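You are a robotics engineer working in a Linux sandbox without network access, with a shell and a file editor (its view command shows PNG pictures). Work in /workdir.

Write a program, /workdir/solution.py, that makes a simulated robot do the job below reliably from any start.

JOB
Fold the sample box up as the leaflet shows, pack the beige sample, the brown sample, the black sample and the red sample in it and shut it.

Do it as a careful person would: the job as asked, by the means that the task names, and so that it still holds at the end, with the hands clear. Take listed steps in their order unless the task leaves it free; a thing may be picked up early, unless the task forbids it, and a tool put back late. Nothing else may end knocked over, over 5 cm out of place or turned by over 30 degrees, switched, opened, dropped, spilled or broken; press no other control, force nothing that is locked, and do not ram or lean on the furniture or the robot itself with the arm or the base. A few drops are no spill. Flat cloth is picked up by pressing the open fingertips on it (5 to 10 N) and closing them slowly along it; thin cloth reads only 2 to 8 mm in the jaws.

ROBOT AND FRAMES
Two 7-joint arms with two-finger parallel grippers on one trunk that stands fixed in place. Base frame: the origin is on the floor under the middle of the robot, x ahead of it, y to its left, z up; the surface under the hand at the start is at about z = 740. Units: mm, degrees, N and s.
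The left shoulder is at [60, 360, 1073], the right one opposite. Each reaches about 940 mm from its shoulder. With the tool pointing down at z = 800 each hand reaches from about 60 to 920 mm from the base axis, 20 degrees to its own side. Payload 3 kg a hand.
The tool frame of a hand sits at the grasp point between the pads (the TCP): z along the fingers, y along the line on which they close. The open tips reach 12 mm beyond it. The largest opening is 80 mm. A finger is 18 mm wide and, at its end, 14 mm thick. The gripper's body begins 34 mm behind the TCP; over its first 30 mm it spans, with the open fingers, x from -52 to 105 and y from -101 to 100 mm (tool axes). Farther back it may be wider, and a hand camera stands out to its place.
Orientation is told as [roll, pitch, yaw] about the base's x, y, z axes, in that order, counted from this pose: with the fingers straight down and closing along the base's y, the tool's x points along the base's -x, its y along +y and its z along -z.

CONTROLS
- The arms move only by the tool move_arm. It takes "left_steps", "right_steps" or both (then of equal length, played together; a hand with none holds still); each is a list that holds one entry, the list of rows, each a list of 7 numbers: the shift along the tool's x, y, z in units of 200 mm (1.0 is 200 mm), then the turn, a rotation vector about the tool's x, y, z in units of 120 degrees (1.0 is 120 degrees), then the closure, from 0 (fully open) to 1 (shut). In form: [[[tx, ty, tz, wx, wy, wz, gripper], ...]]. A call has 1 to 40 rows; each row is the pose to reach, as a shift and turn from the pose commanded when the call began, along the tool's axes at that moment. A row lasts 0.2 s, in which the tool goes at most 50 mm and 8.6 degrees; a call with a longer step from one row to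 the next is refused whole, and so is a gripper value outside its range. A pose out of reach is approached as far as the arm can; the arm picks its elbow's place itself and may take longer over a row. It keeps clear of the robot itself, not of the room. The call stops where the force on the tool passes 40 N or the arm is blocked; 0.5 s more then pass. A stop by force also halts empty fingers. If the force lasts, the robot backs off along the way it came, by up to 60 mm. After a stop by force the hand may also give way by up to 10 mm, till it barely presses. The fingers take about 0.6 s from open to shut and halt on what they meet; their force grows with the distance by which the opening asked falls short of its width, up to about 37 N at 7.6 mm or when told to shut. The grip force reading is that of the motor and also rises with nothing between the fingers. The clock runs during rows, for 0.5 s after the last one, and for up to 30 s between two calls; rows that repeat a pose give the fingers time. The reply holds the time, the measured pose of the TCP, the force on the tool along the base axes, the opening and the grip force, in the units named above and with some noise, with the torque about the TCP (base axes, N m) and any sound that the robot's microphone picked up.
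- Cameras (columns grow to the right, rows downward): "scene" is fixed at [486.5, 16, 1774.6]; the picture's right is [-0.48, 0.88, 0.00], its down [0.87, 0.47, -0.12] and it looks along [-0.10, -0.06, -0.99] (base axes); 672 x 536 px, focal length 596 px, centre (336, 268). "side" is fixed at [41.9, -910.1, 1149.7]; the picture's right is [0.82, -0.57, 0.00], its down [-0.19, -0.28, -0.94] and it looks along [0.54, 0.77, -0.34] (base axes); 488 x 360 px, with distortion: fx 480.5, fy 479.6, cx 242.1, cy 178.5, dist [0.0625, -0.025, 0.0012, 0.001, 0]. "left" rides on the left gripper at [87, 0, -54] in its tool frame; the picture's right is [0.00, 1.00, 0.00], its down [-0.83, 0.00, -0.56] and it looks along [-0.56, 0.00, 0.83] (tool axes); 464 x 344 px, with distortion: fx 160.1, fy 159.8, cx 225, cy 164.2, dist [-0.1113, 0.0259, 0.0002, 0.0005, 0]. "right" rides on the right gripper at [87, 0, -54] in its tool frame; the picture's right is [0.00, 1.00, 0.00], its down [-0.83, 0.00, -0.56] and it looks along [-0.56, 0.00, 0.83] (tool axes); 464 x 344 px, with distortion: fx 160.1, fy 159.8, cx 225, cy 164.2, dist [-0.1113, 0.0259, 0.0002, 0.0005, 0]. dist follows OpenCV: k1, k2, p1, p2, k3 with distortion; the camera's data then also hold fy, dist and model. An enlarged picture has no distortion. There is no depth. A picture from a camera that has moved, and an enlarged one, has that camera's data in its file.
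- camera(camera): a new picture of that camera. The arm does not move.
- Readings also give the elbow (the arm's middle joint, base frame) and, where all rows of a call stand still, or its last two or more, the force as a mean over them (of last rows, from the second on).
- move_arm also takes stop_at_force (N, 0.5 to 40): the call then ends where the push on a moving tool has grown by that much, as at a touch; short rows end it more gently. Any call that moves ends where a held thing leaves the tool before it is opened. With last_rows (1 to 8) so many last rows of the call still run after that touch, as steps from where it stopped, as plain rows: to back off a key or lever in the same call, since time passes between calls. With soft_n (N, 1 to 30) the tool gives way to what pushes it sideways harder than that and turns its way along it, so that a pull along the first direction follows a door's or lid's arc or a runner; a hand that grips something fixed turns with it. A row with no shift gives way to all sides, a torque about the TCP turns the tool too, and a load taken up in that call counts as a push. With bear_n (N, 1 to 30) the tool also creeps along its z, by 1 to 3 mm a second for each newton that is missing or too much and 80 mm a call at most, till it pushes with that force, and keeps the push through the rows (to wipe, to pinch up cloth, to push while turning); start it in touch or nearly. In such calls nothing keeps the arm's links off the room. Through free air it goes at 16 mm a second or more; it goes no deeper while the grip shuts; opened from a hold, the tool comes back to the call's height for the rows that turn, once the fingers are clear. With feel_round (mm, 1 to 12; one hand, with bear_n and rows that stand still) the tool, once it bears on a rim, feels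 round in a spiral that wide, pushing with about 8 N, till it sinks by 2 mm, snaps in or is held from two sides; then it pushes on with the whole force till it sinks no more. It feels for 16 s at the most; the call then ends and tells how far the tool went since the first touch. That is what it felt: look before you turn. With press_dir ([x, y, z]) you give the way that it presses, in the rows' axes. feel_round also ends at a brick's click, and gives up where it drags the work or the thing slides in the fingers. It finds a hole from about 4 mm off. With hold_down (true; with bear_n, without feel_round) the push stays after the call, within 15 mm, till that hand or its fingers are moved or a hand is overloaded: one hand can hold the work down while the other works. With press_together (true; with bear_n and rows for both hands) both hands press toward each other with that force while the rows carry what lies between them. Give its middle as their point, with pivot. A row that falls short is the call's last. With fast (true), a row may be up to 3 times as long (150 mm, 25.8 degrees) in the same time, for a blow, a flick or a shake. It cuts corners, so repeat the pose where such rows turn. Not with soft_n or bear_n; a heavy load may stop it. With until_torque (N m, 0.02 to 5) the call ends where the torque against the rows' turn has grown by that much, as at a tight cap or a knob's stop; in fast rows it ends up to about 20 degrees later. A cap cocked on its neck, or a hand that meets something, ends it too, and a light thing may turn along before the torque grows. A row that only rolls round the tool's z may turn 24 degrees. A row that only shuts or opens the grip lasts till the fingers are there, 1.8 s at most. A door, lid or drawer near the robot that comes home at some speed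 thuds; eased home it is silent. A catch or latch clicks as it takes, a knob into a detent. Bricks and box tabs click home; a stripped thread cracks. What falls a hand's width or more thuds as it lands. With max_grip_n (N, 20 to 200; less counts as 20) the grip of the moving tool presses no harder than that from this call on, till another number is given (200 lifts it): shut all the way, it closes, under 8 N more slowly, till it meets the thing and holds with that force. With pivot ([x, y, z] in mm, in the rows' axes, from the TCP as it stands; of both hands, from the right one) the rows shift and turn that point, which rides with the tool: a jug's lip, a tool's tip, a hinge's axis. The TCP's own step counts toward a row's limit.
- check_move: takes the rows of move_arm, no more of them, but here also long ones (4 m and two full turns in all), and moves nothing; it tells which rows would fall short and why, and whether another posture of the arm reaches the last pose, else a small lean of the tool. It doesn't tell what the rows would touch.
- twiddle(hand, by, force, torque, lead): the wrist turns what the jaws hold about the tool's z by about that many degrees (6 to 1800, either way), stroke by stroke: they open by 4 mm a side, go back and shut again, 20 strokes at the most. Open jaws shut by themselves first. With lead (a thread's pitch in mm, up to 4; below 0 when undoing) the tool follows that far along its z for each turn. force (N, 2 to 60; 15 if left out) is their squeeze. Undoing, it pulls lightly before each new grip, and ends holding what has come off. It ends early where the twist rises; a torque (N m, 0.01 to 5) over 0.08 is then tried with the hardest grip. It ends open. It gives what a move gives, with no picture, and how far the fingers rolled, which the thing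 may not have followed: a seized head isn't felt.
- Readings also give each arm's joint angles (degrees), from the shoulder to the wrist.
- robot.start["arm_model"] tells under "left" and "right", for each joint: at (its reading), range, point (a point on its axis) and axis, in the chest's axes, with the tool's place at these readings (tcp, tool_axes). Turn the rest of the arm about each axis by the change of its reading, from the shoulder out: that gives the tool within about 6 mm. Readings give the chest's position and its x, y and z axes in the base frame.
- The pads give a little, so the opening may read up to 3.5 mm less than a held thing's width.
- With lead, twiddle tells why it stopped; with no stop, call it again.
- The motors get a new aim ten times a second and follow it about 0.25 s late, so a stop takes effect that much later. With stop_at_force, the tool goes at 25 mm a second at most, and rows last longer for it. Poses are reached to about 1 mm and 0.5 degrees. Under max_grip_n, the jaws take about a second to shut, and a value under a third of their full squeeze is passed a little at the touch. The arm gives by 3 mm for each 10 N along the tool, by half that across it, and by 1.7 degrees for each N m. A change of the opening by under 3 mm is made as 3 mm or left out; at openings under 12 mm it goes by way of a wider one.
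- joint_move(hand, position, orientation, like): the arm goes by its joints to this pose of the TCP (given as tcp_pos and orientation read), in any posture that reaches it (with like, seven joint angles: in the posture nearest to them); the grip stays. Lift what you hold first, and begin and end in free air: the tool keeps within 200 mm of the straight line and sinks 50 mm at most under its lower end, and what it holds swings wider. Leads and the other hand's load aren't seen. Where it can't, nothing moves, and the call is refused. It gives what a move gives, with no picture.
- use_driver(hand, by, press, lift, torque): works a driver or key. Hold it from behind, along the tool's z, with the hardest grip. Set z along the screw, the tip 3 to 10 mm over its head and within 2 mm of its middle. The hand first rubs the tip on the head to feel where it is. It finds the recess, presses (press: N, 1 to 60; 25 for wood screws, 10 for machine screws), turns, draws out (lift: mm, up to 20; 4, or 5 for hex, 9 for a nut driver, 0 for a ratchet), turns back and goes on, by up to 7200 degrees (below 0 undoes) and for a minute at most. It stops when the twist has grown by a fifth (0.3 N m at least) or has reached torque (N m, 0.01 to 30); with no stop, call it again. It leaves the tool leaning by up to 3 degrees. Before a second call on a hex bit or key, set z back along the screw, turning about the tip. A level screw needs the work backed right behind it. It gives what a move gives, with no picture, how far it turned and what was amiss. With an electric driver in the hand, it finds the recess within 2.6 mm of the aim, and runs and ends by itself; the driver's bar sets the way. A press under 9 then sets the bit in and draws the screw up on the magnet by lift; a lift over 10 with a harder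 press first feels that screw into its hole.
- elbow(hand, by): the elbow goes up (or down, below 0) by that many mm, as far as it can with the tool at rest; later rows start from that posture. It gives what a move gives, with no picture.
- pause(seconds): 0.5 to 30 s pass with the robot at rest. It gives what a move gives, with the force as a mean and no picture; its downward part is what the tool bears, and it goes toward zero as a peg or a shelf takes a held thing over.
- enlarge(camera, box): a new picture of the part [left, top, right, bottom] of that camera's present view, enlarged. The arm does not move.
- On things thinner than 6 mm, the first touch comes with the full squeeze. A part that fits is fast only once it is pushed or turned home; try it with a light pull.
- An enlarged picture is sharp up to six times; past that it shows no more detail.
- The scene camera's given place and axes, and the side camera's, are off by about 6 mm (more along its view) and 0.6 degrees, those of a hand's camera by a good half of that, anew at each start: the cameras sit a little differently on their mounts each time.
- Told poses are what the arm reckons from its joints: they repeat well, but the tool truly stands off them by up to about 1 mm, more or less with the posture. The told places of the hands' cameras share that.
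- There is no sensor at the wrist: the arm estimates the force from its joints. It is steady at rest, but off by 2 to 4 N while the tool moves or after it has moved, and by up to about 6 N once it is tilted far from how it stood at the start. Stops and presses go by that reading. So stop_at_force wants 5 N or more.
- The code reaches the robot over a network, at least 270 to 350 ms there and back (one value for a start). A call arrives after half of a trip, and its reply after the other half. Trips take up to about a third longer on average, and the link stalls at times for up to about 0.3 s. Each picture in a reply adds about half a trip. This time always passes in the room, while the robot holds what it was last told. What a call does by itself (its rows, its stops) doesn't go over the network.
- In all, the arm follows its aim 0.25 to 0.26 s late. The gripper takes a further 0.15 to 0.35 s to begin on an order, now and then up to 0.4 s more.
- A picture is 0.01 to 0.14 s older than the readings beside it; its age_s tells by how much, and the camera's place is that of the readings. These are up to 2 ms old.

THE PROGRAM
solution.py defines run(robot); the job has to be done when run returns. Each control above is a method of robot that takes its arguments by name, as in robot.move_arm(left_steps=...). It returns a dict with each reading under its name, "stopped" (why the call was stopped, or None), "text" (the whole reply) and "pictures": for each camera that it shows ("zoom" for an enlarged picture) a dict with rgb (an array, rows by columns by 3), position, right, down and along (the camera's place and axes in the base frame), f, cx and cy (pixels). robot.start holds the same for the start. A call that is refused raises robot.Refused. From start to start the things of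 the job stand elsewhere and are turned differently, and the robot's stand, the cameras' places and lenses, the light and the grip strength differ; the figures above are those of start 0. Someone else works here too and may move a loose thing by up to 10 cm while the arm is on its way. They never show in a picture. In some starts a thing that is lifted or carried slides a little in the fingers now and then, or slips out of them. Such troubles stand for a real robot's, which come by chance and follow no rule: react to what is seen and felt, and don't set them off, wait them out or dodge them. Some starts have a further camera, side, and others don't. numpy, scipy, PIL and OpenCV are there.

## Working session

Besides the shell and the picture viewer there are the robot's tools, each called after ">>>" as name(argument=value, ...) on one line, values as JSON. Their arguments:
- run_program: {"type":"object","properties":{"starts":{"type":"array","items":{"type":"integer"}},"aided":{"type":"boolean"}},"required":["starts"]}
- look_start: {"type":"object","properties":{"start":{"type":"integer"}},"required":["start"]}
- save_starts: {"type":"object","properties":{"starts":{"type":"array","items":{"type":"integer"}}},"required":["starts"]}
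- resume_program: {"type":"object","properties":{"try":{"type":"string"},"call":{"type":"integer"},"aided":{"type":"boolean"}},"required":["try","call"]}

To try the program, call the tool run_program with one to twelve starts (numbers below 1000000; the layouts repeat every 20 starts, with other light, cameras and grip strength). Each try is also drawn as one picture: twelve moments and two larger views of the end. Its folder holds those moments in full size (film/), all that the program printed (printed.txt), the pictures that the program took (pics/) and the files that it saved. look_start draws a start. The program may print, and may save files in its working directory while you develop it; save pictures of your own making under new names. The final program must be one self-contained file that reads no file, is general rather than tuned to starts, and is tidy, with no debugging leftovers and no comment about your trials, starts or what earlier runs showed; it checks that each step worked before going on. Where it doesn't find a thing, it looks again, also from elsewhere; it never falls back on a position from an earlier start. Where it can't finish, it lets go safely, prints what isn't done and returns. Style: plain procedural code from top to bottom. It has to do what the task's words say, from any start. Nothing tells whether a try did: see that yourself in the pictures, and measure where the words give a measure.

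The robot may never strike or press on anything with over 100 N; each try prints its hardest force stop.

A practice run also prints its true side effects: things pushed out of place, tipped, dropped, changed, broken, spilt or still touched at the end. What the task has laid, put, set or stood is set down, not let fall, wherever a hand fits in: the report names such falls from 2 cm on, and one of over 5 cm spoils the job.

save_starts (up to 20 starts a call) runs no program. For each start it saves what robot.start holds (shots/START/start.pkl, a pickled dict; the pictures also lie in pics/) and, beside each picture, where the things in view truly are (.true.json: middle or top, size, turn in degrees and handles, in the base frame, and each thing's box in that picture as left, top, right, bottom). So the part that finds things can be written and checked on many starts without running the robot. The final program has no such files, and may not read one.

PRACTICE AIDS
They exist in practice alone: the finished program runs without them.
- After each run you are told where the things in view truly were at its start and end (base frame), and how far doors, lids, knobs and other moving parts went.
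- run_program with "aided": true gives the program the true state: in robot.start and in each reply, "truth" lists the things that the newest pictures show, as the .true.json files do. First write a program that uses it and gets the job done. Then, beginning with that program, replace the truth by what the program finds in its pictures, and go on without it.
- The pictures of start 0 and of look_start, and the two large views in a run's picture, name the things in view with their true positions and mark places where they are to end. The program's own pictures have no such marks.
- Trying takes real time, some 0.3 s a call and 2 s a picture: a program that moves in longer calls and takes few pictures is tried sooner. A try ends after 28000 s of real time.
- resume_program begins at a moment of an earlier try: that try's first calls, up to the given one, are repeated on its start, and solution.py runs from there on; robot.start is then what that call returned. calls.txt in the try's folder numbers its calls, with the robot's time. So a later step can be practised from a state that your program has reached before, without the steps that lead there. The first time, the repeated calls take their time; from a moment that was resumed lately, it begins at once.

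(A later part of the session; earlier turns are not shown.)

View /tmp/v.png

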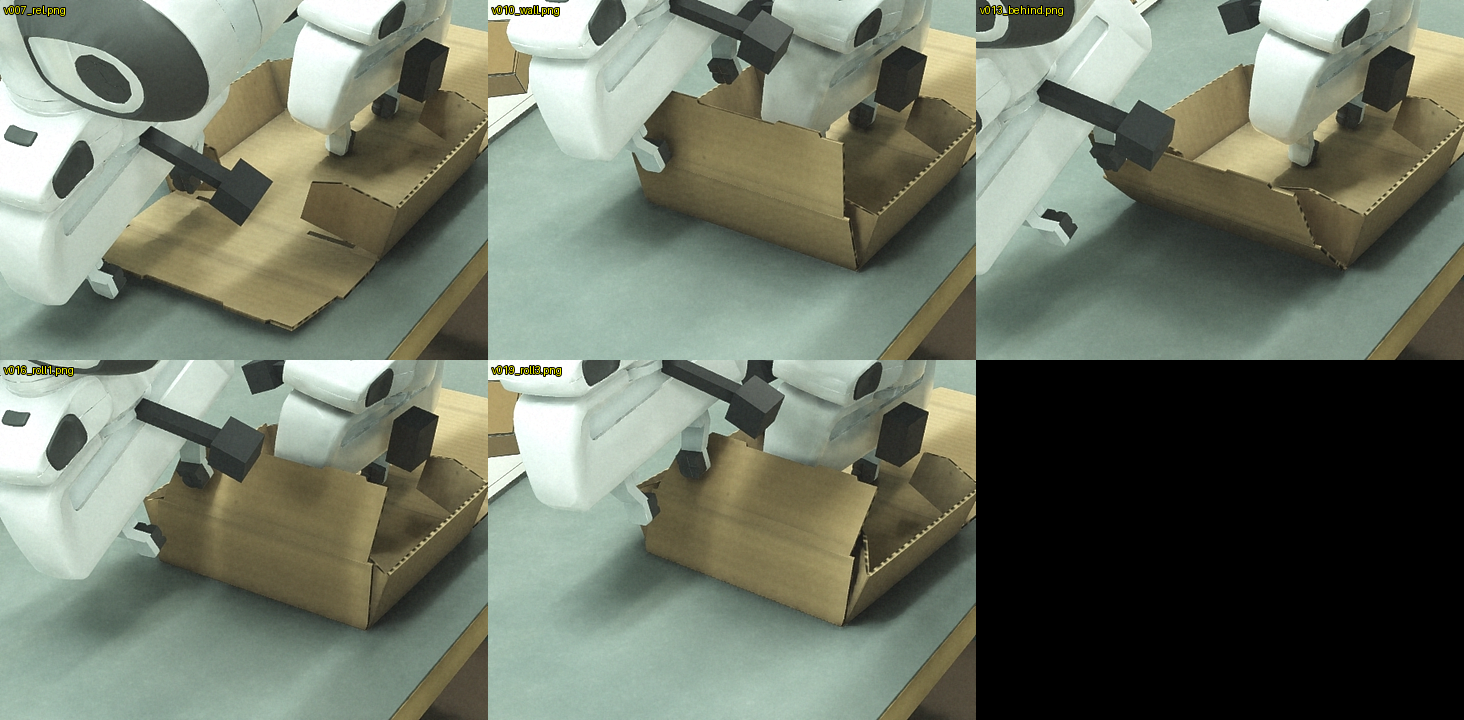

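```bash
cd /workdir; ls; ls dev; cat dev/lib.py
```

```text
__pycache__
dev
pics
runs
shots
solution.py
start0
chk.py
e1.py
e2.py
e3.py
kin.py
lib.py
mk.sh
model.py
ov.py
pol.py
res.sh
st1.py
tops.py
view.py
import numpy as np, pickle, re
from PIL import Image
from scipy.spatial.transform import Rotation as Rot
np.set_printoptions(precision=1,suppress=True,linewidth=200)
R0=np.diag([-1.,1,-1])
S={}
def log(*a):
    with open('log.txt','a') as f: print(*a,file=f)
def rot(ax,deg):
    a={'x':[1,0,0],'y':[0,1,0],'z':[0,0,1]}[ax] if isinstance(ax,str) else ax
    a=np.array(a,float); return Rot.from_rotvec(a/np.linalg.norm(a)*np.radians(deg)).as_matrix()
def meas(r,h):
    return np.array(r[h+'_tcp_pos'],float), Rot.from_euler('xyz',r[h+'_orientation'],degrees=True).as_matrix()@R0
def init(robot):
    S['robot']=robot; r=robot.start; S['last']=r; S['n']=0; S['truth']={}
    S['cmd']={h:meas(r,h)+(r[h+'_gripper_width'],) for h in ('left','right')}
    note(r)
    S['side']=r.get('pictures',{}).get('side'); S['scene']=r.get('pictures',{}).get('scene')
def note(r):
    for t in r.get('truth') or []:
        if t['name']!='sample': S['truth'][t['name']]=t
def setbox(c=None,yaw=None):
    if c is None:
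        b=S['truth']['sample box']; c=b['centre']; yaw=b['yaw']-180
    S['c']=np.array([c[0],c[1],740.]); S['B']=rot('z',yaw); S['yaw']=yaw
def W(p): return S['c']+S['B']@np.array(p,float)
def P(tip,R=None,w=0,at=(0,0,12)):
    "tip in box frame; R: rotation from the downward pose in box frame"
    Rw=S['B']@(np.eye(3) if R is None else R)@R0
    return (W(tip)-Rw@np.array(at,float),Rw,w)
def interp(a,b,n):
    rv=Rot.from_matrix(a[1].T@b[1]).as_rotvec()
    return [(a[0]+(b[0]-a[0])*t,a[1]@Rot.from_rotvec(rv*t).as_matrix(),a[2]+(b[2]-a[2])*t) for t in np.arange(1,n+1)/n]
def go(left=None,right=None,mm=40,deg=8,hold=0,tag=None,**kw):
    ways={h:(w if isinstance(w,list) else [w]) for h,w in (('left',left),('right',right)) if w is not None}
    n=max(len(w) for w in ways.values())
    rows={h:[] for h in ways}; cur={h:S['cmd'][h] for h in ways}
    for i in range(n):
        k=1
        for h,w in ways.items():
            b=w[min(i,len(w)-1)]; a=cur[h]
            k=max(k,int(np.ceil(np.linalg.norm(b[0]-a[0])/mm)),int(np.ceil(np.degrees(Rot.from_matrix(a[1].T@b[1]).magnitude())/deg)))
        for h,w in ways.items():
            b=w[min(i,len(w)-1)]; rows[h]+=interp(cur[h],b,k); cur[h]=b
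    for h in ways: rows[h]+=[cur[h]]*hold
    N=len(rows[h])
    for s in range(0,N,40):
        a={}
        for h in ways:
            p0,Rr,_=S['cmd'][h]
            a[h+'_steps']=[[[float(v) for v in np.r_[Rr.T@(p-p0)/200,np.degrees(Rot.from_matrix(Rr.T@R).as_rotvec())/120,np.clip(1-w/80,0,1)]] for p,R,w in rows[h][s:s+40]]]
        r=S['robot'].move_arm(**a,**kw); S['n']+=1; S['last']=r; note(r)
        for h in ways:
            S['cmd'][h]=rows[h][s:s+40][-1]
            if r['stopped'] or 'bear_n' in kw or 'soft_n' in kw: S['cmd'][h]=meas(r,h)+(S['cmd'][h][2],)
        if r['stopped']: break
    rep(tag or '',r,list(ways))
    return r
def jm(h,pose,like=None):
    o=Rot.from_matrix(pose[1]@R0).as_euler('xyz',degrees=True)
    kw={'like':[float(a) for a in like]} if like is not None else {}
    r=S['robot'].joint_move(hand=h,position=[float(v) for v in pose[0]],orientation=[float(v) for v in o],**kw)
    S['n']+=1; S['last']=r; note(r); S['cmd'][h]=(pose[0],pose[1],S['cmd'][h][2]); rep('jm',r,[h]); return r
def tip(h,r=None,at=(0,0,12)):
    p,R=meas(r or S['last'],h); return S['B'].T@(p+R@np.array(at,float)-S['c'])
def angles(r):
    N={'left side':'sF','right side':'sN','left front ear':'efF','right front ear':'efN','left back ear':'ebF','right back ear':'ebN','front wall':'fw','wall top':'top','inner wall':'in','back wall':'bw','lid':'lid','lid flap':'flap','left lid wing':'wF','right lid wing':'wN'}
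    T={t['name'][11:]:t['now'] for t in r.get('truth') or [] if 'now' in t and t['name'].startswith('sample box')}
    return ' '.join(f"{v}={T[k]:.0f}" for k,v in N.items() if k in T and abs(T[k])>1.5)
def rep(tag,r,hs=('left','right')):
    s=f"[{S['n']}] {tag} {r.get('clock') or ''}"
    for h in ('left','right'):
        if h+'_tcp_pos' not in r: continue
        f=S['B'].T@np.array(r[h+'_ft_force'])
        if h in hs: s+=f" {h[0].upper()} tip{tip(h,r)} err{S['B'].T@(meas(r,h)[0]-S['cmd'][h][0])} F{f} w{r[h+'_gripper_width']} g{r[h+'_grip_force']:.0f}"
        elif S.get('both'): s+=f" {h[0].upper()} F{f}"
    known=('clock','left_','right_','chest','left joints','right joints')
    extra=[l for l in r['text'].split('\n') if not l.startswith(known) and l!=r['stopped'] and 'its own' not in l and not l.startswith('stops so far')]
    b=[t for t in r.get('truth') or [] if t['name']=='sample box']
    bs=f" box{S['B'].T@(np.array(b[0]['centre'])-S['c'])} dy{(b[0]['yaw']-S['yaw'])%360-180:.0f} tilt{b[0]['tilt']}" if b else ''
    if 'left_joint angles' in r:
        with open('joints.txt','a') as f: print(S['n'],*[v for h in ('left','right') for k in ('_tcp_pos','_orientation','_joint angles','_elbow') for v in r[h+k]],file=f)
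    log(s,'|',angles(r),bs,'|',(r["stopped"] or "")[:S.get("cut",90)],*extra)
def shot(name,at=(0,0,30),half=150,cam='side'):
    p=S[cam]
    if p is None: p=S[cam]=S['robot'].camera(camera=cam)['pictures'][cam]; S['n']+=1
    d=W(at)-p['position']; z=d@p['along']; H,Wd=p['rgb'].shape[:2]
    u=p['cx']+p['f']*(d@p['right'])/z; v=p['cy']+p['f']*(d@p['down'])/z; h=half*p['f']/z
    r=S['robot'].enlarge(camera=cam,box=[max(0,int(u-h*Wd/H)),max(0,int(v-h)),min(Wd,int(u+h*Wd/H)),min(H,int(v+h))]); S['n']+=1; note(r)
    Image.fromarray(r['pictures']['zoom']['rgb']).save(f"v{S['n']:03d}_{name}.png"); rep('shot '+name,r,[]); return r
def cam(c,name=''):
    r=S['robot'].camera(camera=c); S['n']+=1; note(r)
    Image.fromarray(r['pictures'][c]['rgb']).save(f"v{S['n']:03d}_{c}{name}.png"); rep('cam '+c,r,[]); return r['pictures'][c]
def pause(t):
    r=S['robot'].pause(seconds=t); S['n']+=1; S['last']=r; note(r); rep('pause',r,[]); return r
def shift(h,d,w=None):
    p,R,w0=S['cmd'][h]; return (p+S['B']@np.array(d,float),R,w0 if w is None else w)
def press(h,n):
    "hold down vertically"
    p,R,w=S['cmd'][h]
    return go(**{h:(p,R,w)},hold=3,bear_n=n,hold_down=True,press_dir=[float(v) for v in R.T@np.array([0,0,-1.])],tag='bear')
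def sind(a): return np.sin(np.radians(a))
def cosd(a): return np.cos(np.radians(a))

def fork(hinge,n,u,z,phi,w,s=1):
    "pivot (inner finger's back corner) at hinge+u*n, height z; outer finger raised by phi; s: sign of tool y along n"
    n=np.array(n,float); Z=np.array([0,0,1.])
    ey=n*cosd(phi)+Z*sind(phi); ez=n*sind(phi)-Z*cosd(phi)
    T=np.array(hinge,float)+n*u+Z*z+(w/2+14)*ey
    Rw=S['B']@np.c_[np.cross(s*ey,ez),s*ey,ez]
    return (W(T)-12*Rw[:,2],Rw,w)
def arc(d,L,th,h):
    "gap and tilt that put the edge of a panel L long at th on the outer pad, h above the tip"
    E=np.array([d+L*cosd(th),L*sind(th)-1.3]); q=np.sqrt(E@E-h*h)
    return np.degrees(np.arctan2(E[1],E[0])-np.arctan2(h,q)),q-14
def O(yaw,ty=0,tx=0):
    "yaw 0: camera to -X; wrist leans by ty toward +Y and tx toward +X"
    return rot('x',-ty)@rot('y',tx)@rot('z',yaw)
def pol(L,a): return L*cosd(a),L*sind(a)
def post(h,pose,q3=35):
    q,e=postures(h,pose[0],pose[1],[q3]); r=jm(h,pose,q[0])
    if abs(S['cmd'][h][2]-pose[2])>1: go(**{h:pose},hold=3,tag='grip')
    return r
def up(h,z=120):
    p,R,w=S['cmd'][h]; return (np.r_[p[:2],740+z+12],R,w)

def move_box(d):
    S['c']=S['c']+S['B']@np.array(d,float)
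def truebox():
    r=S['last']; b=[t for t in r.get('truth') or [] if t['name']=='sample box']
    if b: setbox(b[0]['centre'],b[0]['yaw']-180)

NM={'sF':'left side','sN':'right side','efF':'left front ear','efN':'right front ear','ebF':'left back ear','ebN':'right back ear','fw':'front wall','top':'wall top','in':'inner wall','bw':'back wall','lid':'lid','flap':'lid flap','wF':'left lid wing','wN':'right lid wing'}
class Abort(Exception): pass
def need(k,lo,hi=999):
    a=S['truth'].get('sample box '+NM[k],{}).get('now')
    if a is not None and not lo<=a<=hi: log('ABORT',k,a); raise Abort()
def hold(h,X,Y,R,w=80,n=28,z0=3.7,high=70):
    go(**{h:[P([X,Y,max(z0+3,high)],R,w),P([X,Y,z0+5],R,w)]},tag='low'); f0=np.array(S['last'][h+'_ft_force'])
    go(**{h:P([X,Y,z0-0.3*n],R,w)},mm=3,tag='in')
    r=press(h,n)
    f=np.array(r[h+'_ft_force'])-f0; f[2]=0
    if np.linalg.norm(f)>3:
        p,Rr,w=S['cmd'][h]
        go(**{h:(p+0.3*f,Rr,w)},hold=3,bear_n=n,hold_down=True,press_dir=[float(v) for v in Rr.T@np.array([0,0,-1.])],tag='ease')
def sidefold(h,sg,Y,R,hinge=86.6,L=47,top=143,wait=4,key=None):
    z0=0
    Q=lambda u,z: P([sg*(hinge+u+14),Y,z+z0],R,0)
    G=lambda w,**k: go(**{h:w},**k)
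    G([Q(L+7,80),Q(L+7,6)],tag='over')
    G([Q(L+7,-5)],mm=3,stop_at_force=5,tag='table'); z0=tip(h)[2]
    G([Q(L+7,0.3),Q(L-10,0.3)],mm=3,stop_at_force=5,tag='edge')
    hinge=sg*tip(h)[0]-14-L; log('hinge',hinge)
    G([Q(L-5,0.2)]+[Q(*pol(L-5.5,a)) for a in (10,20,30,40,48)],mm=6,hold=1,tag='p1')
    G([Q(L+4,30),Q(L+4,4)],mm=10,hold=1,tag='rel')
    need(key,12)
    G([Q(L*cosd(a)-3.5,max(2,L*sind(a)-11)) for a in (15,22,31,40,50,62,75)],mm=6,hold=1,tag='p2')
    G([Q(*pol(L-11,a)) for a in np.linspace(90,top,5)],mm=8,hold=1,tag='top')
    pause(wait)
    G([Q(*pol(L-11,110)),Q(25,L-10),Q(25,80)],mm=15,hold=1,tag='rel')
def ear(h,sx,sy,R,top=135,wait=1):
    def E(a,r=38,z=27): return P([sx*(91-r*sind(a)),sy*(78.2+r*cosd(a)),z],R,0)
    go(**{h:[up(h,80),E(-42,z=80),E(-42)]},tag='at ear')
    go(**{h:[E(a) for a in np.linspace(-25,top,11)]},mm=12,hold=1+5*wait,tag='eartop')
    go(**{h:[E(top-40),E(top-40,z=80)]},mm=15,hold=1,tag='rel')
def run(robot):
    try: main(robot)
    except Abort: pass
def PW(x,y,z,yaw,w):
    return (np.array([x,y,740+z+12.]),rot('z',yaw)@R0,w)
def samples(r): return [t for t in r.get('truth') or [] if t['name']=='sample']
def carry(s,x,y,h='left'):
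    c=s['centre']; yaw=(s['yaw']+135)%180-135
    go(**{h:[up(h,100),PW(c[0],c[1],70,yaw,80),PW(c[0],c[1],4,yaw,80)]},tag='at sample')
    go(**{h:PW(c[0],c[1],4,yaw,0)},tag='grip')
    go(**{h:[PW(c[0],c[1],30,yaw,0),PW(x,y,30,0,0),PW(x,y,4.5,0,0)]},tag='carry')
    go(**{h:PW(x,y,4.5,0,80)},tag='open')
    go(**{h:PW(x,y,60,0,80)},tag='up')
def drag(c,yaw):
    c0,y0=S['c'][:2].copy(),S['yaw']; HL,HR=O(0,12,15),O(0,-12,15)
    go(left=[up('left',60),P([0,90,60],HL,0),P([0,90,14],HL,0)],right=[up('right',60),P([0,-200,60],HR,0),P([0,-200,14],HR,0)],hold=1,tag='drag at')
    go(left=P([0,90,3.5],HL,0),right=P([0,-200,3.5],HR,0),mm=4,tag='down')
    L,R=[],[]
    n=int(max(np.linalg.norm(c-c0)+200*abs(np.radians(yaw-y0)),30)/25)+1
    for t in np.arange(1,n+1)/n:
        setbox(c0+(c-c0)*t,y0+(yaw-y0)*t); L.append(P([0,90,6.5],HL,0)); R.append(P([0,-200,6.5],HR,0))
    go(left=L,right=R,hold=1,bear_n=12,tag='drag')
    go(left=up('left',40),right=up('right',40),tag='up'); truebox()
def ear(h,sx,sy,yaw,top=155,wait=1,w=36):
    def E(u,v,z,lean=0): return P([sx*(86.6-u-w/2),sy*(78.2+v),z],O(yaw,5*sy,sx*lean),w)
    go(**{h:[up(h,80)[:2]+(w,),E(-22,44,80,6),E(-22,44,13,6)]},tag='at ear')
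    path=[E(36*sind(a)-5,36*cosd(a)+10,13,6) for a in (-10,5,20,35,50)]+[E(32,24,17,3),E(43,10,22)]
    go(**{h:path},mm=8,tag='ear1')
    path=[E(10+36*sind(a),10+36*cosd(a),22) for a in np.linspace(105,top,4)]
    go(**{h:path},mm=10,hold=1+5*wait,tag='eartop')
    go(**{h:[E(44,0,22),E(44,8,80)]},mm=15,hold=1,tag='rel')
def F(Y,z,t,w,X,lean=0,back=0):
    "fork: corner of the rear finger (pad side, or its back with back=14) at Y,z"
    return P([X,Y+(back+w/2)*cosd(t),z-(back+w/2)*sind(t)],O(0,t,lean),w)
def frontwall(h='left'):
    G=lambda p,**k: go(**{h:p},**k); hinge=81.6; L=102.4; z0=0
    Q=lambda u,z: F(hinge+u,z+z0,0,0,45,0,14)
    G([Q(L+7,80),Q(L+7,6)],hold=2,tag='over')
    G([Q(L+7,-5)],mm=3,stop_at_force=5,tag='table'); z0=tip(h)[2]
    G([Q(L+7,0.3),Q(L-10,0.3)],mm=3,stop_at_force=5,tag='edge')
    hinge=tip(h)[1]-14-L; log('hinge',hinge)
    G([Q(L-3.5,0.2)]+[Q(*pol(L-4-0.1*a,a)) for a in (6,12,20,28,36,44,52)],mm=8,hold=3,tag='p1')
    H=lambda u,z,t=20,X=45,lean=0: P([X,hinge+u-40*cosd(t),z+z0+40*sind(t)],O(0,t,lean),80)
    G([Q(L+10,85),H(L+8,75),H(L+8,6)],mm=20,hold=1,tag='rel')
    shot('rel',(0,110,50),120)
    G([H(96,7),H(82,18),H(66,42),H(42,60,20,52,5),H(14,54,20,58,10)],mm=8,hold=1,tag='hook')
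    G([H(0,40,20,58,10)],mm=6,hold=15,tag='wall')
    shot('wall',(0,90,50),120)
    G([H(45,42,20,58,10),H(70,55,20,58,10),H(75,100,20,58,10)],mm=15,hold=1,tag='rel')
def roll(h='left',w=48):
    G=lambda p,**k: go(**{h:p},**k)
    B=lambda Y,z,t=25: F(Y,z,t,w,58,10,14)
    C=lambda Y,z,t,w=w: F(Y,z,t,w,58,10)
    G([B(150,125),B(150,64),B(118,70)],mm=20,hold=1,tag='behind')
    shot('behind',(0,90,50),120)
    G([B(92,74),C(80,73,25)],mm=8,hold=1,tag='roll0')
    G([C(62,65,25)],mm=8,hold=1,tag='roll1')
    shot('roll1',(0,90,50),120)
    G([C(48,53,20),C(40,44,12)],mm=8,hold=1,tag='roll2')
    G([C(38,30,0)],mm=8,hold=1,tag='roll3')
    shot('roll3',(0,90,50),120)

def lift(h,dz=25):
    go(**{h:shift(h,[0,0,dz])},hold=1,tag='lift'); S['cmd'][h]=meas(S['last'],h)+(S['cmd'][h][2],)
```

```bash
cd /workdir; cat dev/model.py; cat dev/kin.py; cat dev/e3.py; cat dev/mk.sh dev/res.sh; cat dev/chk.py
```

```text
import numpy as np
from scipy.spatial.transform import Rotation as Rot
# Franka chain in the right arm's convention; the left arm is its mirror image
RANGE=np.array([[-164,164],[-99,99],[-164,164],[6,174],[-164,164],[-33,179],[-209,119.]])
DH=[(0,0,0),(0,0,-90),(0,316,90),(82.5,0,90),(-82.5,384,-90),(0,0,90),(88,0,90)]
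M=np.diag([1,-1,1.])
def frames(q):
    f=np.radians([q[0],q[1],q[2],-q[3],q[4],180-q[5],q[6]+45])
    T=np.eye(4); T[:3,3]=[60,-360,1073]; out=[]
    for (a,d,al),t in zip(DH,f):
        ca,sa,c,s=np.cos(np.radians(al)),np.sin(np.radians(al)),np.cos(t),np.sin(t)
        T=T@np.array([[c,-s,0,a],[s*ca,c*ca,-sa,-d*sa],[s*sa,c*sa,ca,d*ca],[0,0,0,1]]); out.append(T)
    E=np.eye(4); E[:3,:3]=Rot.from_euler('z',135,degrees=True).as_matrix(); E[2,3]=207
    out.append(T@E); return out
SG=np.array([1,1,1,-1,1,-1,1])
def fk(h,q):
    T=frames(q)[-1]; p,R=T[:3,3],T[:3,:3]
    return (p,R) if h=='right' else (M@p,M@R@M)
def ik(h,p,R,q,bias=0.15,it=40,rest=None):
    if h=='left': p,R=M@p,M@R@M
    q=np.array(q,float)
    for k in range(it):
        F=frames(q); T=F[-1]
        e=np.r_[(p-T[:3,3])/300,Rot.from_matrix(R@T[:3,:3].T).as_rotvec()]
        J=np.array([np.r_[np.cross(f[:3,2],T[:3,3]-f[:3,3])/300,f[:3,2]]*s for f,s in zip(F[:7],SG)]).T
        Ji=J.T@np.linalg.inv(J@J.T+1e-4*np.eye(6))
        dq=Ji@e
        if k<3 and bias:
            g=np.zeros(7); g[2]=-np.radians(q[2]-(q[0] if rest is None else rest)*0.4); g[4]=-0.3*np.radians(q[4])
            dq+=(np.eye(7)-Ji@J)@g*bias
        n=np.abs(dq).max()
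        if n>0.2: dq*=0.2/n
        q=np.clip(q+np.degrees(dq),RANGE[:,0],RANGE[:,1])
        if k>=3 and np.linalg.norm(e)<3e-4: break
    return q,np.linalg.norm(e[:3])*300,np.degrees(np.linalg.norm(e[3:]))
def cap(a,b,r,n=None):
    a,b=np.array(a,float),np.array(b,float); n=n or max(2,int(np.linalg.norm(b-a)/(0.5*r))+1)
    return [np.r_[a+(b-a)*t,r] for t in np.linspace(0,1,n)]
LINK={0:cap([0,0,-190],[0,0,0],65),1:cap([0,0,-65],[0,0,65],62)+cap([0,0,0],[0,-190,0],60),2:cap([0,0,-120],[0,0,-70],60)+cap([0,0,-70],[82,55,0],58),
 3:cap([0,0,-55],[0,0,55],58)+cap([0,0,55],[-82,70,0],58)+cap([-82,70,0],[-82,120,0],58),
 4:cap([0,0,-260],[0,20,-200],58)+cap([0,55,-190],[0,95,-60],36)+cap([0,70,0],[0,82,0],52),
 5:cap([0,0,-5],[0,0,10],50)+cap([0,0,8],[88,10,0],48)+cap([88,-15,0],[88,45,0],46),
 6:cap([0,0,60],[0,0,80],45)}
LINK={k:np.array(v) for k,v in LINK.items()}
def handboxes(w):
    B=[([-21,-101,-44],[21,101,-34]),([-28,-103,-80],[28,103,-44]),([-32,-103,-126],[32,103,-80]),([-28,-100,-155],[28,100,-126]),([-52,-16,-92],[-26,16,-53]),([68,-16,-73],[106,16,-34]),([55,-6,-90],[80,6,-62]),([28,-6,-112],[58,6,-80])]
    for s in (1,-1):
        for lo,hi in (([-9,0,-6],[9,14,12]),([-10,7,-14],[10,20,-6]),([-10.5,10,-34],[10.5,26,-14])):
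            y=sorted([s*(w/2+lo[1]),s*(w/2+hi[1])]); B.append(([lo[0],y[0],lo[2]],[hi[0],y[1],hi[2]]))
    return np.array(B,float)
_c={}
def handpts(w,step=12):
    k=(round(w/4),step)
    if k not in _c:
        P=[]
        for lo,hi in handboxes(w):
            g=np.stack(np.meshgrid(*[np.linspace(a,b,max(2,int((b-a)/step)+1)) for a,b in zip(lo,hi)]),-1).reshape(-1,3)
            P.append(g[((g==lo)|(g==hi)).any(1)])
        _c[k]=np.vstack(P)
    return _c[k]
def spheres(h,q):
    F=frames(q); S=np.vstack([np.c_[v[:,:3]@F[k][:3,:3].T+F[k][:3,3],v[:,3],np.full(len(v),k+1)] for k,v in LINK.items()])
    if h=='left': S[:,1]*=-1
    return S
def boxdist(P,p,R,B):
    L=(P-p)@R; d=np.maximum(B[None,:,0]-L[:,None],L[:,None]-B[None,:,1])
    return np.linalg.norm(np.maximum(d,0),axis=2)+np.minimum(d.max(2),0)
def clearance(ql,qr,wl,wr):
    A,B=spheres('left',ql),spheres('right',qr); pl,Rl=fk('left',ql); pr,Rr=fk('right',qr)
    D=np.linalg.norm(A[:,None,:3]-B[None,:,:3],axis=2)-A[:,None,3]-B[None,:,3]; i,j=np.unravel_index(D.argmin(),D.shape)
    c=[(D.min(),f'L{A[i,4]:.0f}-R{B[j,4]:.0f}')]
    D=boxdist(A[:,:3],pr,Rr,handboxes(wr)).min(1)-A[:,3]; c.append((D.min(),f'L{A[D.argmin(),4]:.0f}-Rhand'))
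    D=boxdist(B[:,:3],pl,Rl,handboxes(wl)).min(1)-B[:,3]; c.append((D.min(),f'Lhand-R{B[D.argmin(),4]:.0f}'))
    if np.linalg.norm(pl-pr)<330:
        D=boxdist(handpts(wl)@Rl.T+pl,pr,Rr,handboxes(wr)); c.append((D.min(),f'Lhand-Rhand{np.unravel_index(D.argmin(),D.shape)[1]}'))
    return min(c)
if __name__=='__main__':
    import pickle
    np.set_printoptions(precision=2,suppress=True)
    for i in (0,5):
        d=pickle.load(open(f'/workdir/shots/{i}/start.pkl','rb'))
        for h in ('left','right'): print(fk(h,d['arm_model'][h]['at']),d[h+'_tcp_pos'])
    from lib import *
    setbox([467,-171],-21)
    for X,z in ((66,15),(60,54),(80,25),(143,0)):
        l=P([-40,0,6],rot('y',-20),60); r=P([X,0,z],rot('z',180),40)
        ql,qr=[30,0,10,130,0,50,30],[10,0,5,130,0,50,-130]
        for k in range(8): ql=ik('left',l[0],l[1],ql)[0]; qr=ik('right',r[0],r[1],qr)[0]
        print(X,z,ql,qr,clearance(ql,qr,60,40))
import numpy as np
from scipy.spatial.transform import Rotation as Rot
from model import RANGE,DH,M,SG,LINK,handboxes,handpts,boxdist
E7=np.eye(4); E7[:3,:3]=Rot.from_euler('z',135,degrees=True).as_matrix(); E7[2,3]=207
def frames(q):
    f=np.radians(q*SG+[0,0,0,0,0,180,45]); N=len(q)
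    T=np.tile(np.eye(4),(N,1,1)); T[:,:3,3]=[60,-360,1073]; out=[]
    for k,(a,d,al) in enumerate(DH):
        ca,sa,c,s=np.cos(np.radians(al)),np.sin(np.radians(al)),np.cos(f[:,k]),np.sin(f[:,k])
        A=np.zeros((N,4,4)); A[:,0,0]=c; A[:,0,1]=-s; A[:,0,3]=a; A[:,1,0]=s*ca; A[:,1,1]=c*ca; A[:,1,2]=-sa; A[:,1,3]=-d*sa
        A[:,2,0]=s*sa; A[:,2,1]=c*sa; A[:,2,2]=ca; A[:,2,3]=d*ca; A[:,3,3]=1
        T=T@A; out.append(T)
    out.append(T@E7); return np.stack(out,1)
def ik(h,p,R,q,free=np.ones(7),it=30):
    if h=='left': p,R=M@p,M@R@M
    q=np.array(q,float)
    for k in range(it):
        F=frames(q); T=F[:,7]
        e=np.c_[(p-T[:,:3,3])/300,Rot.from_matrix(R@T[:,:3,:3].transpose(0,2,1)).as_rotvec()]
        if np.abs(e).max()<3e-4: break
        z=F[:,:7,:3,2]; J=(np.concatenate([np.cross(z,T[:,None,:3,3]-F[:,:7,:3,3])/300,z],2)*(SG*free)[:,None])
        dq=(J@np.linalg.solve(J.transpose(0,2,1)@J+1e-4*np.eye(6),e[...,None]))[...,0]
        dq*=np.minimum(1,0.25/(np.abs(dq).max(1,keepdims=True)+1e-9)); q=np.clip(q+np.degrees(dq),RANGE[:,0],RANGE[:,1])
    return q,np.linalg.norm(e,axis=1)*300
def postures(h,p,R,q3s):
    pp,RR=(M@p,M@R@M) if h=='left' else (p,R)
    az=np.degrees(np.arctan2(pp[1]+360,pp[0]-60)); yaw=np.degrees(np.arctan2(-RR[1,0],-RR[0,0])); yaw=(yaw+110)%360-110
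    q=np.array([[az-0.7*s,35,s,120,-0.7*s,35,az-yaw+0.6*s] for s in q3s],float)
    return ik(h,p,R,q,np.array([1,1,0,1,1,1,1.]),60)
def follow(h,q,poses):
    Q=[];E=[]; a=poses[0]
    for b in poses:
        rv=Rot.from_matrix(a[1].T@b[1]).as_rotvec(); n=max(1,int(np.linalg.norm(b[0]-a[0])/30+np.linalg.norm(rv)/0.2))
        for t in np.arange(1,n+1)/n:
            ps=(a[0]+(b[0]-a[0])*t,a[1]@Rot.from_rotvec(rv*t).as_matrix(),b[2])
            q,e=ik(h,ps[0],ps[1],q,it=6); Q.append((q,ps)); E.append(e)
        a=b
    return Q,np.max(E,0)
def spheres(h,q):
    F=frames(q); S=np.concatenate([np.concatenate([np.einsum('kj,nij->nki',v[:,:3],F[:,k,:3,:3])+F[:,None,k,:3,3],np.broadcast_to(v[:,3:],(len(q),len(v),1))],2) for k,v in LINK.items() if k>=2],1)
    if h=='left': S[...,1]*=-1
    return S
def tobox(S,pose): return (boxdist(S[...,:3].reshape(-1,3),pose[0],pose[1],handboxes(pose[2])).min(1).reshape(S.shape[:2])-S[...,3]).min(1)
def handgap(a,b): return boxdist(handpts(a[2])@a[1].T+a[0],b[0],b[1],handboxes(b[2])).min()
def pairgap(ha,qa,pa,hb,qb,pb):
    A,B=spheres(ha,qa),spheres(hb,qb)
    D=(np.linalg.norm(A[:,None,:,None,:3]-B[None,:,None,:,:3],axis=4)-A[:,None,:,None,3]-B[None,:,None,:,3]).min((2,3))
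    return np.minimum(D,np.minimum(tobox(A,pb)[:,None],tobox(B,pa)[None]))
def margin(q): return np.minimum(q-RANGE[:,0],RANGE[:,1]-q).min(1)
def main(robot):
    init(robot); S['both']=1
    setbox(); 
    frontwall(); roll()
#!/bin/bash
cd /workdir; (sed '/^if __name__/,$d' dev/model.py; grep -v '^from model' dev/kin.py; cat dev/lib.py "$@") > solution.py; python3 -m py_compile solution.py
#!/bin/bash
cd /workdir; date +%T; python3 dev/view.py; tail -n ${1:-60} $(ls -d runs/* | tail -1)/log.txt
import sys,glob; sys.path.insert(0,'dev')
from model import *
np.set_printoptions(precision=0,suppress=True,linewidth=200)
d=sorted(glob.glob('runs/*'))[-1] if len(sys.argv)<2 else glob.glob(f'runs/{sys.argv[1]}*')[0]
for l in np.loadtxt(d+'/joints.txt'):
    L,R=l[1:17],l[17:33]; c=clearance(L[6:13],R[6:13],40,40)
    print(int(l[0]),L[:3],L[6:13],R[:3],R[6:13],round(c[0]),c[1])
```

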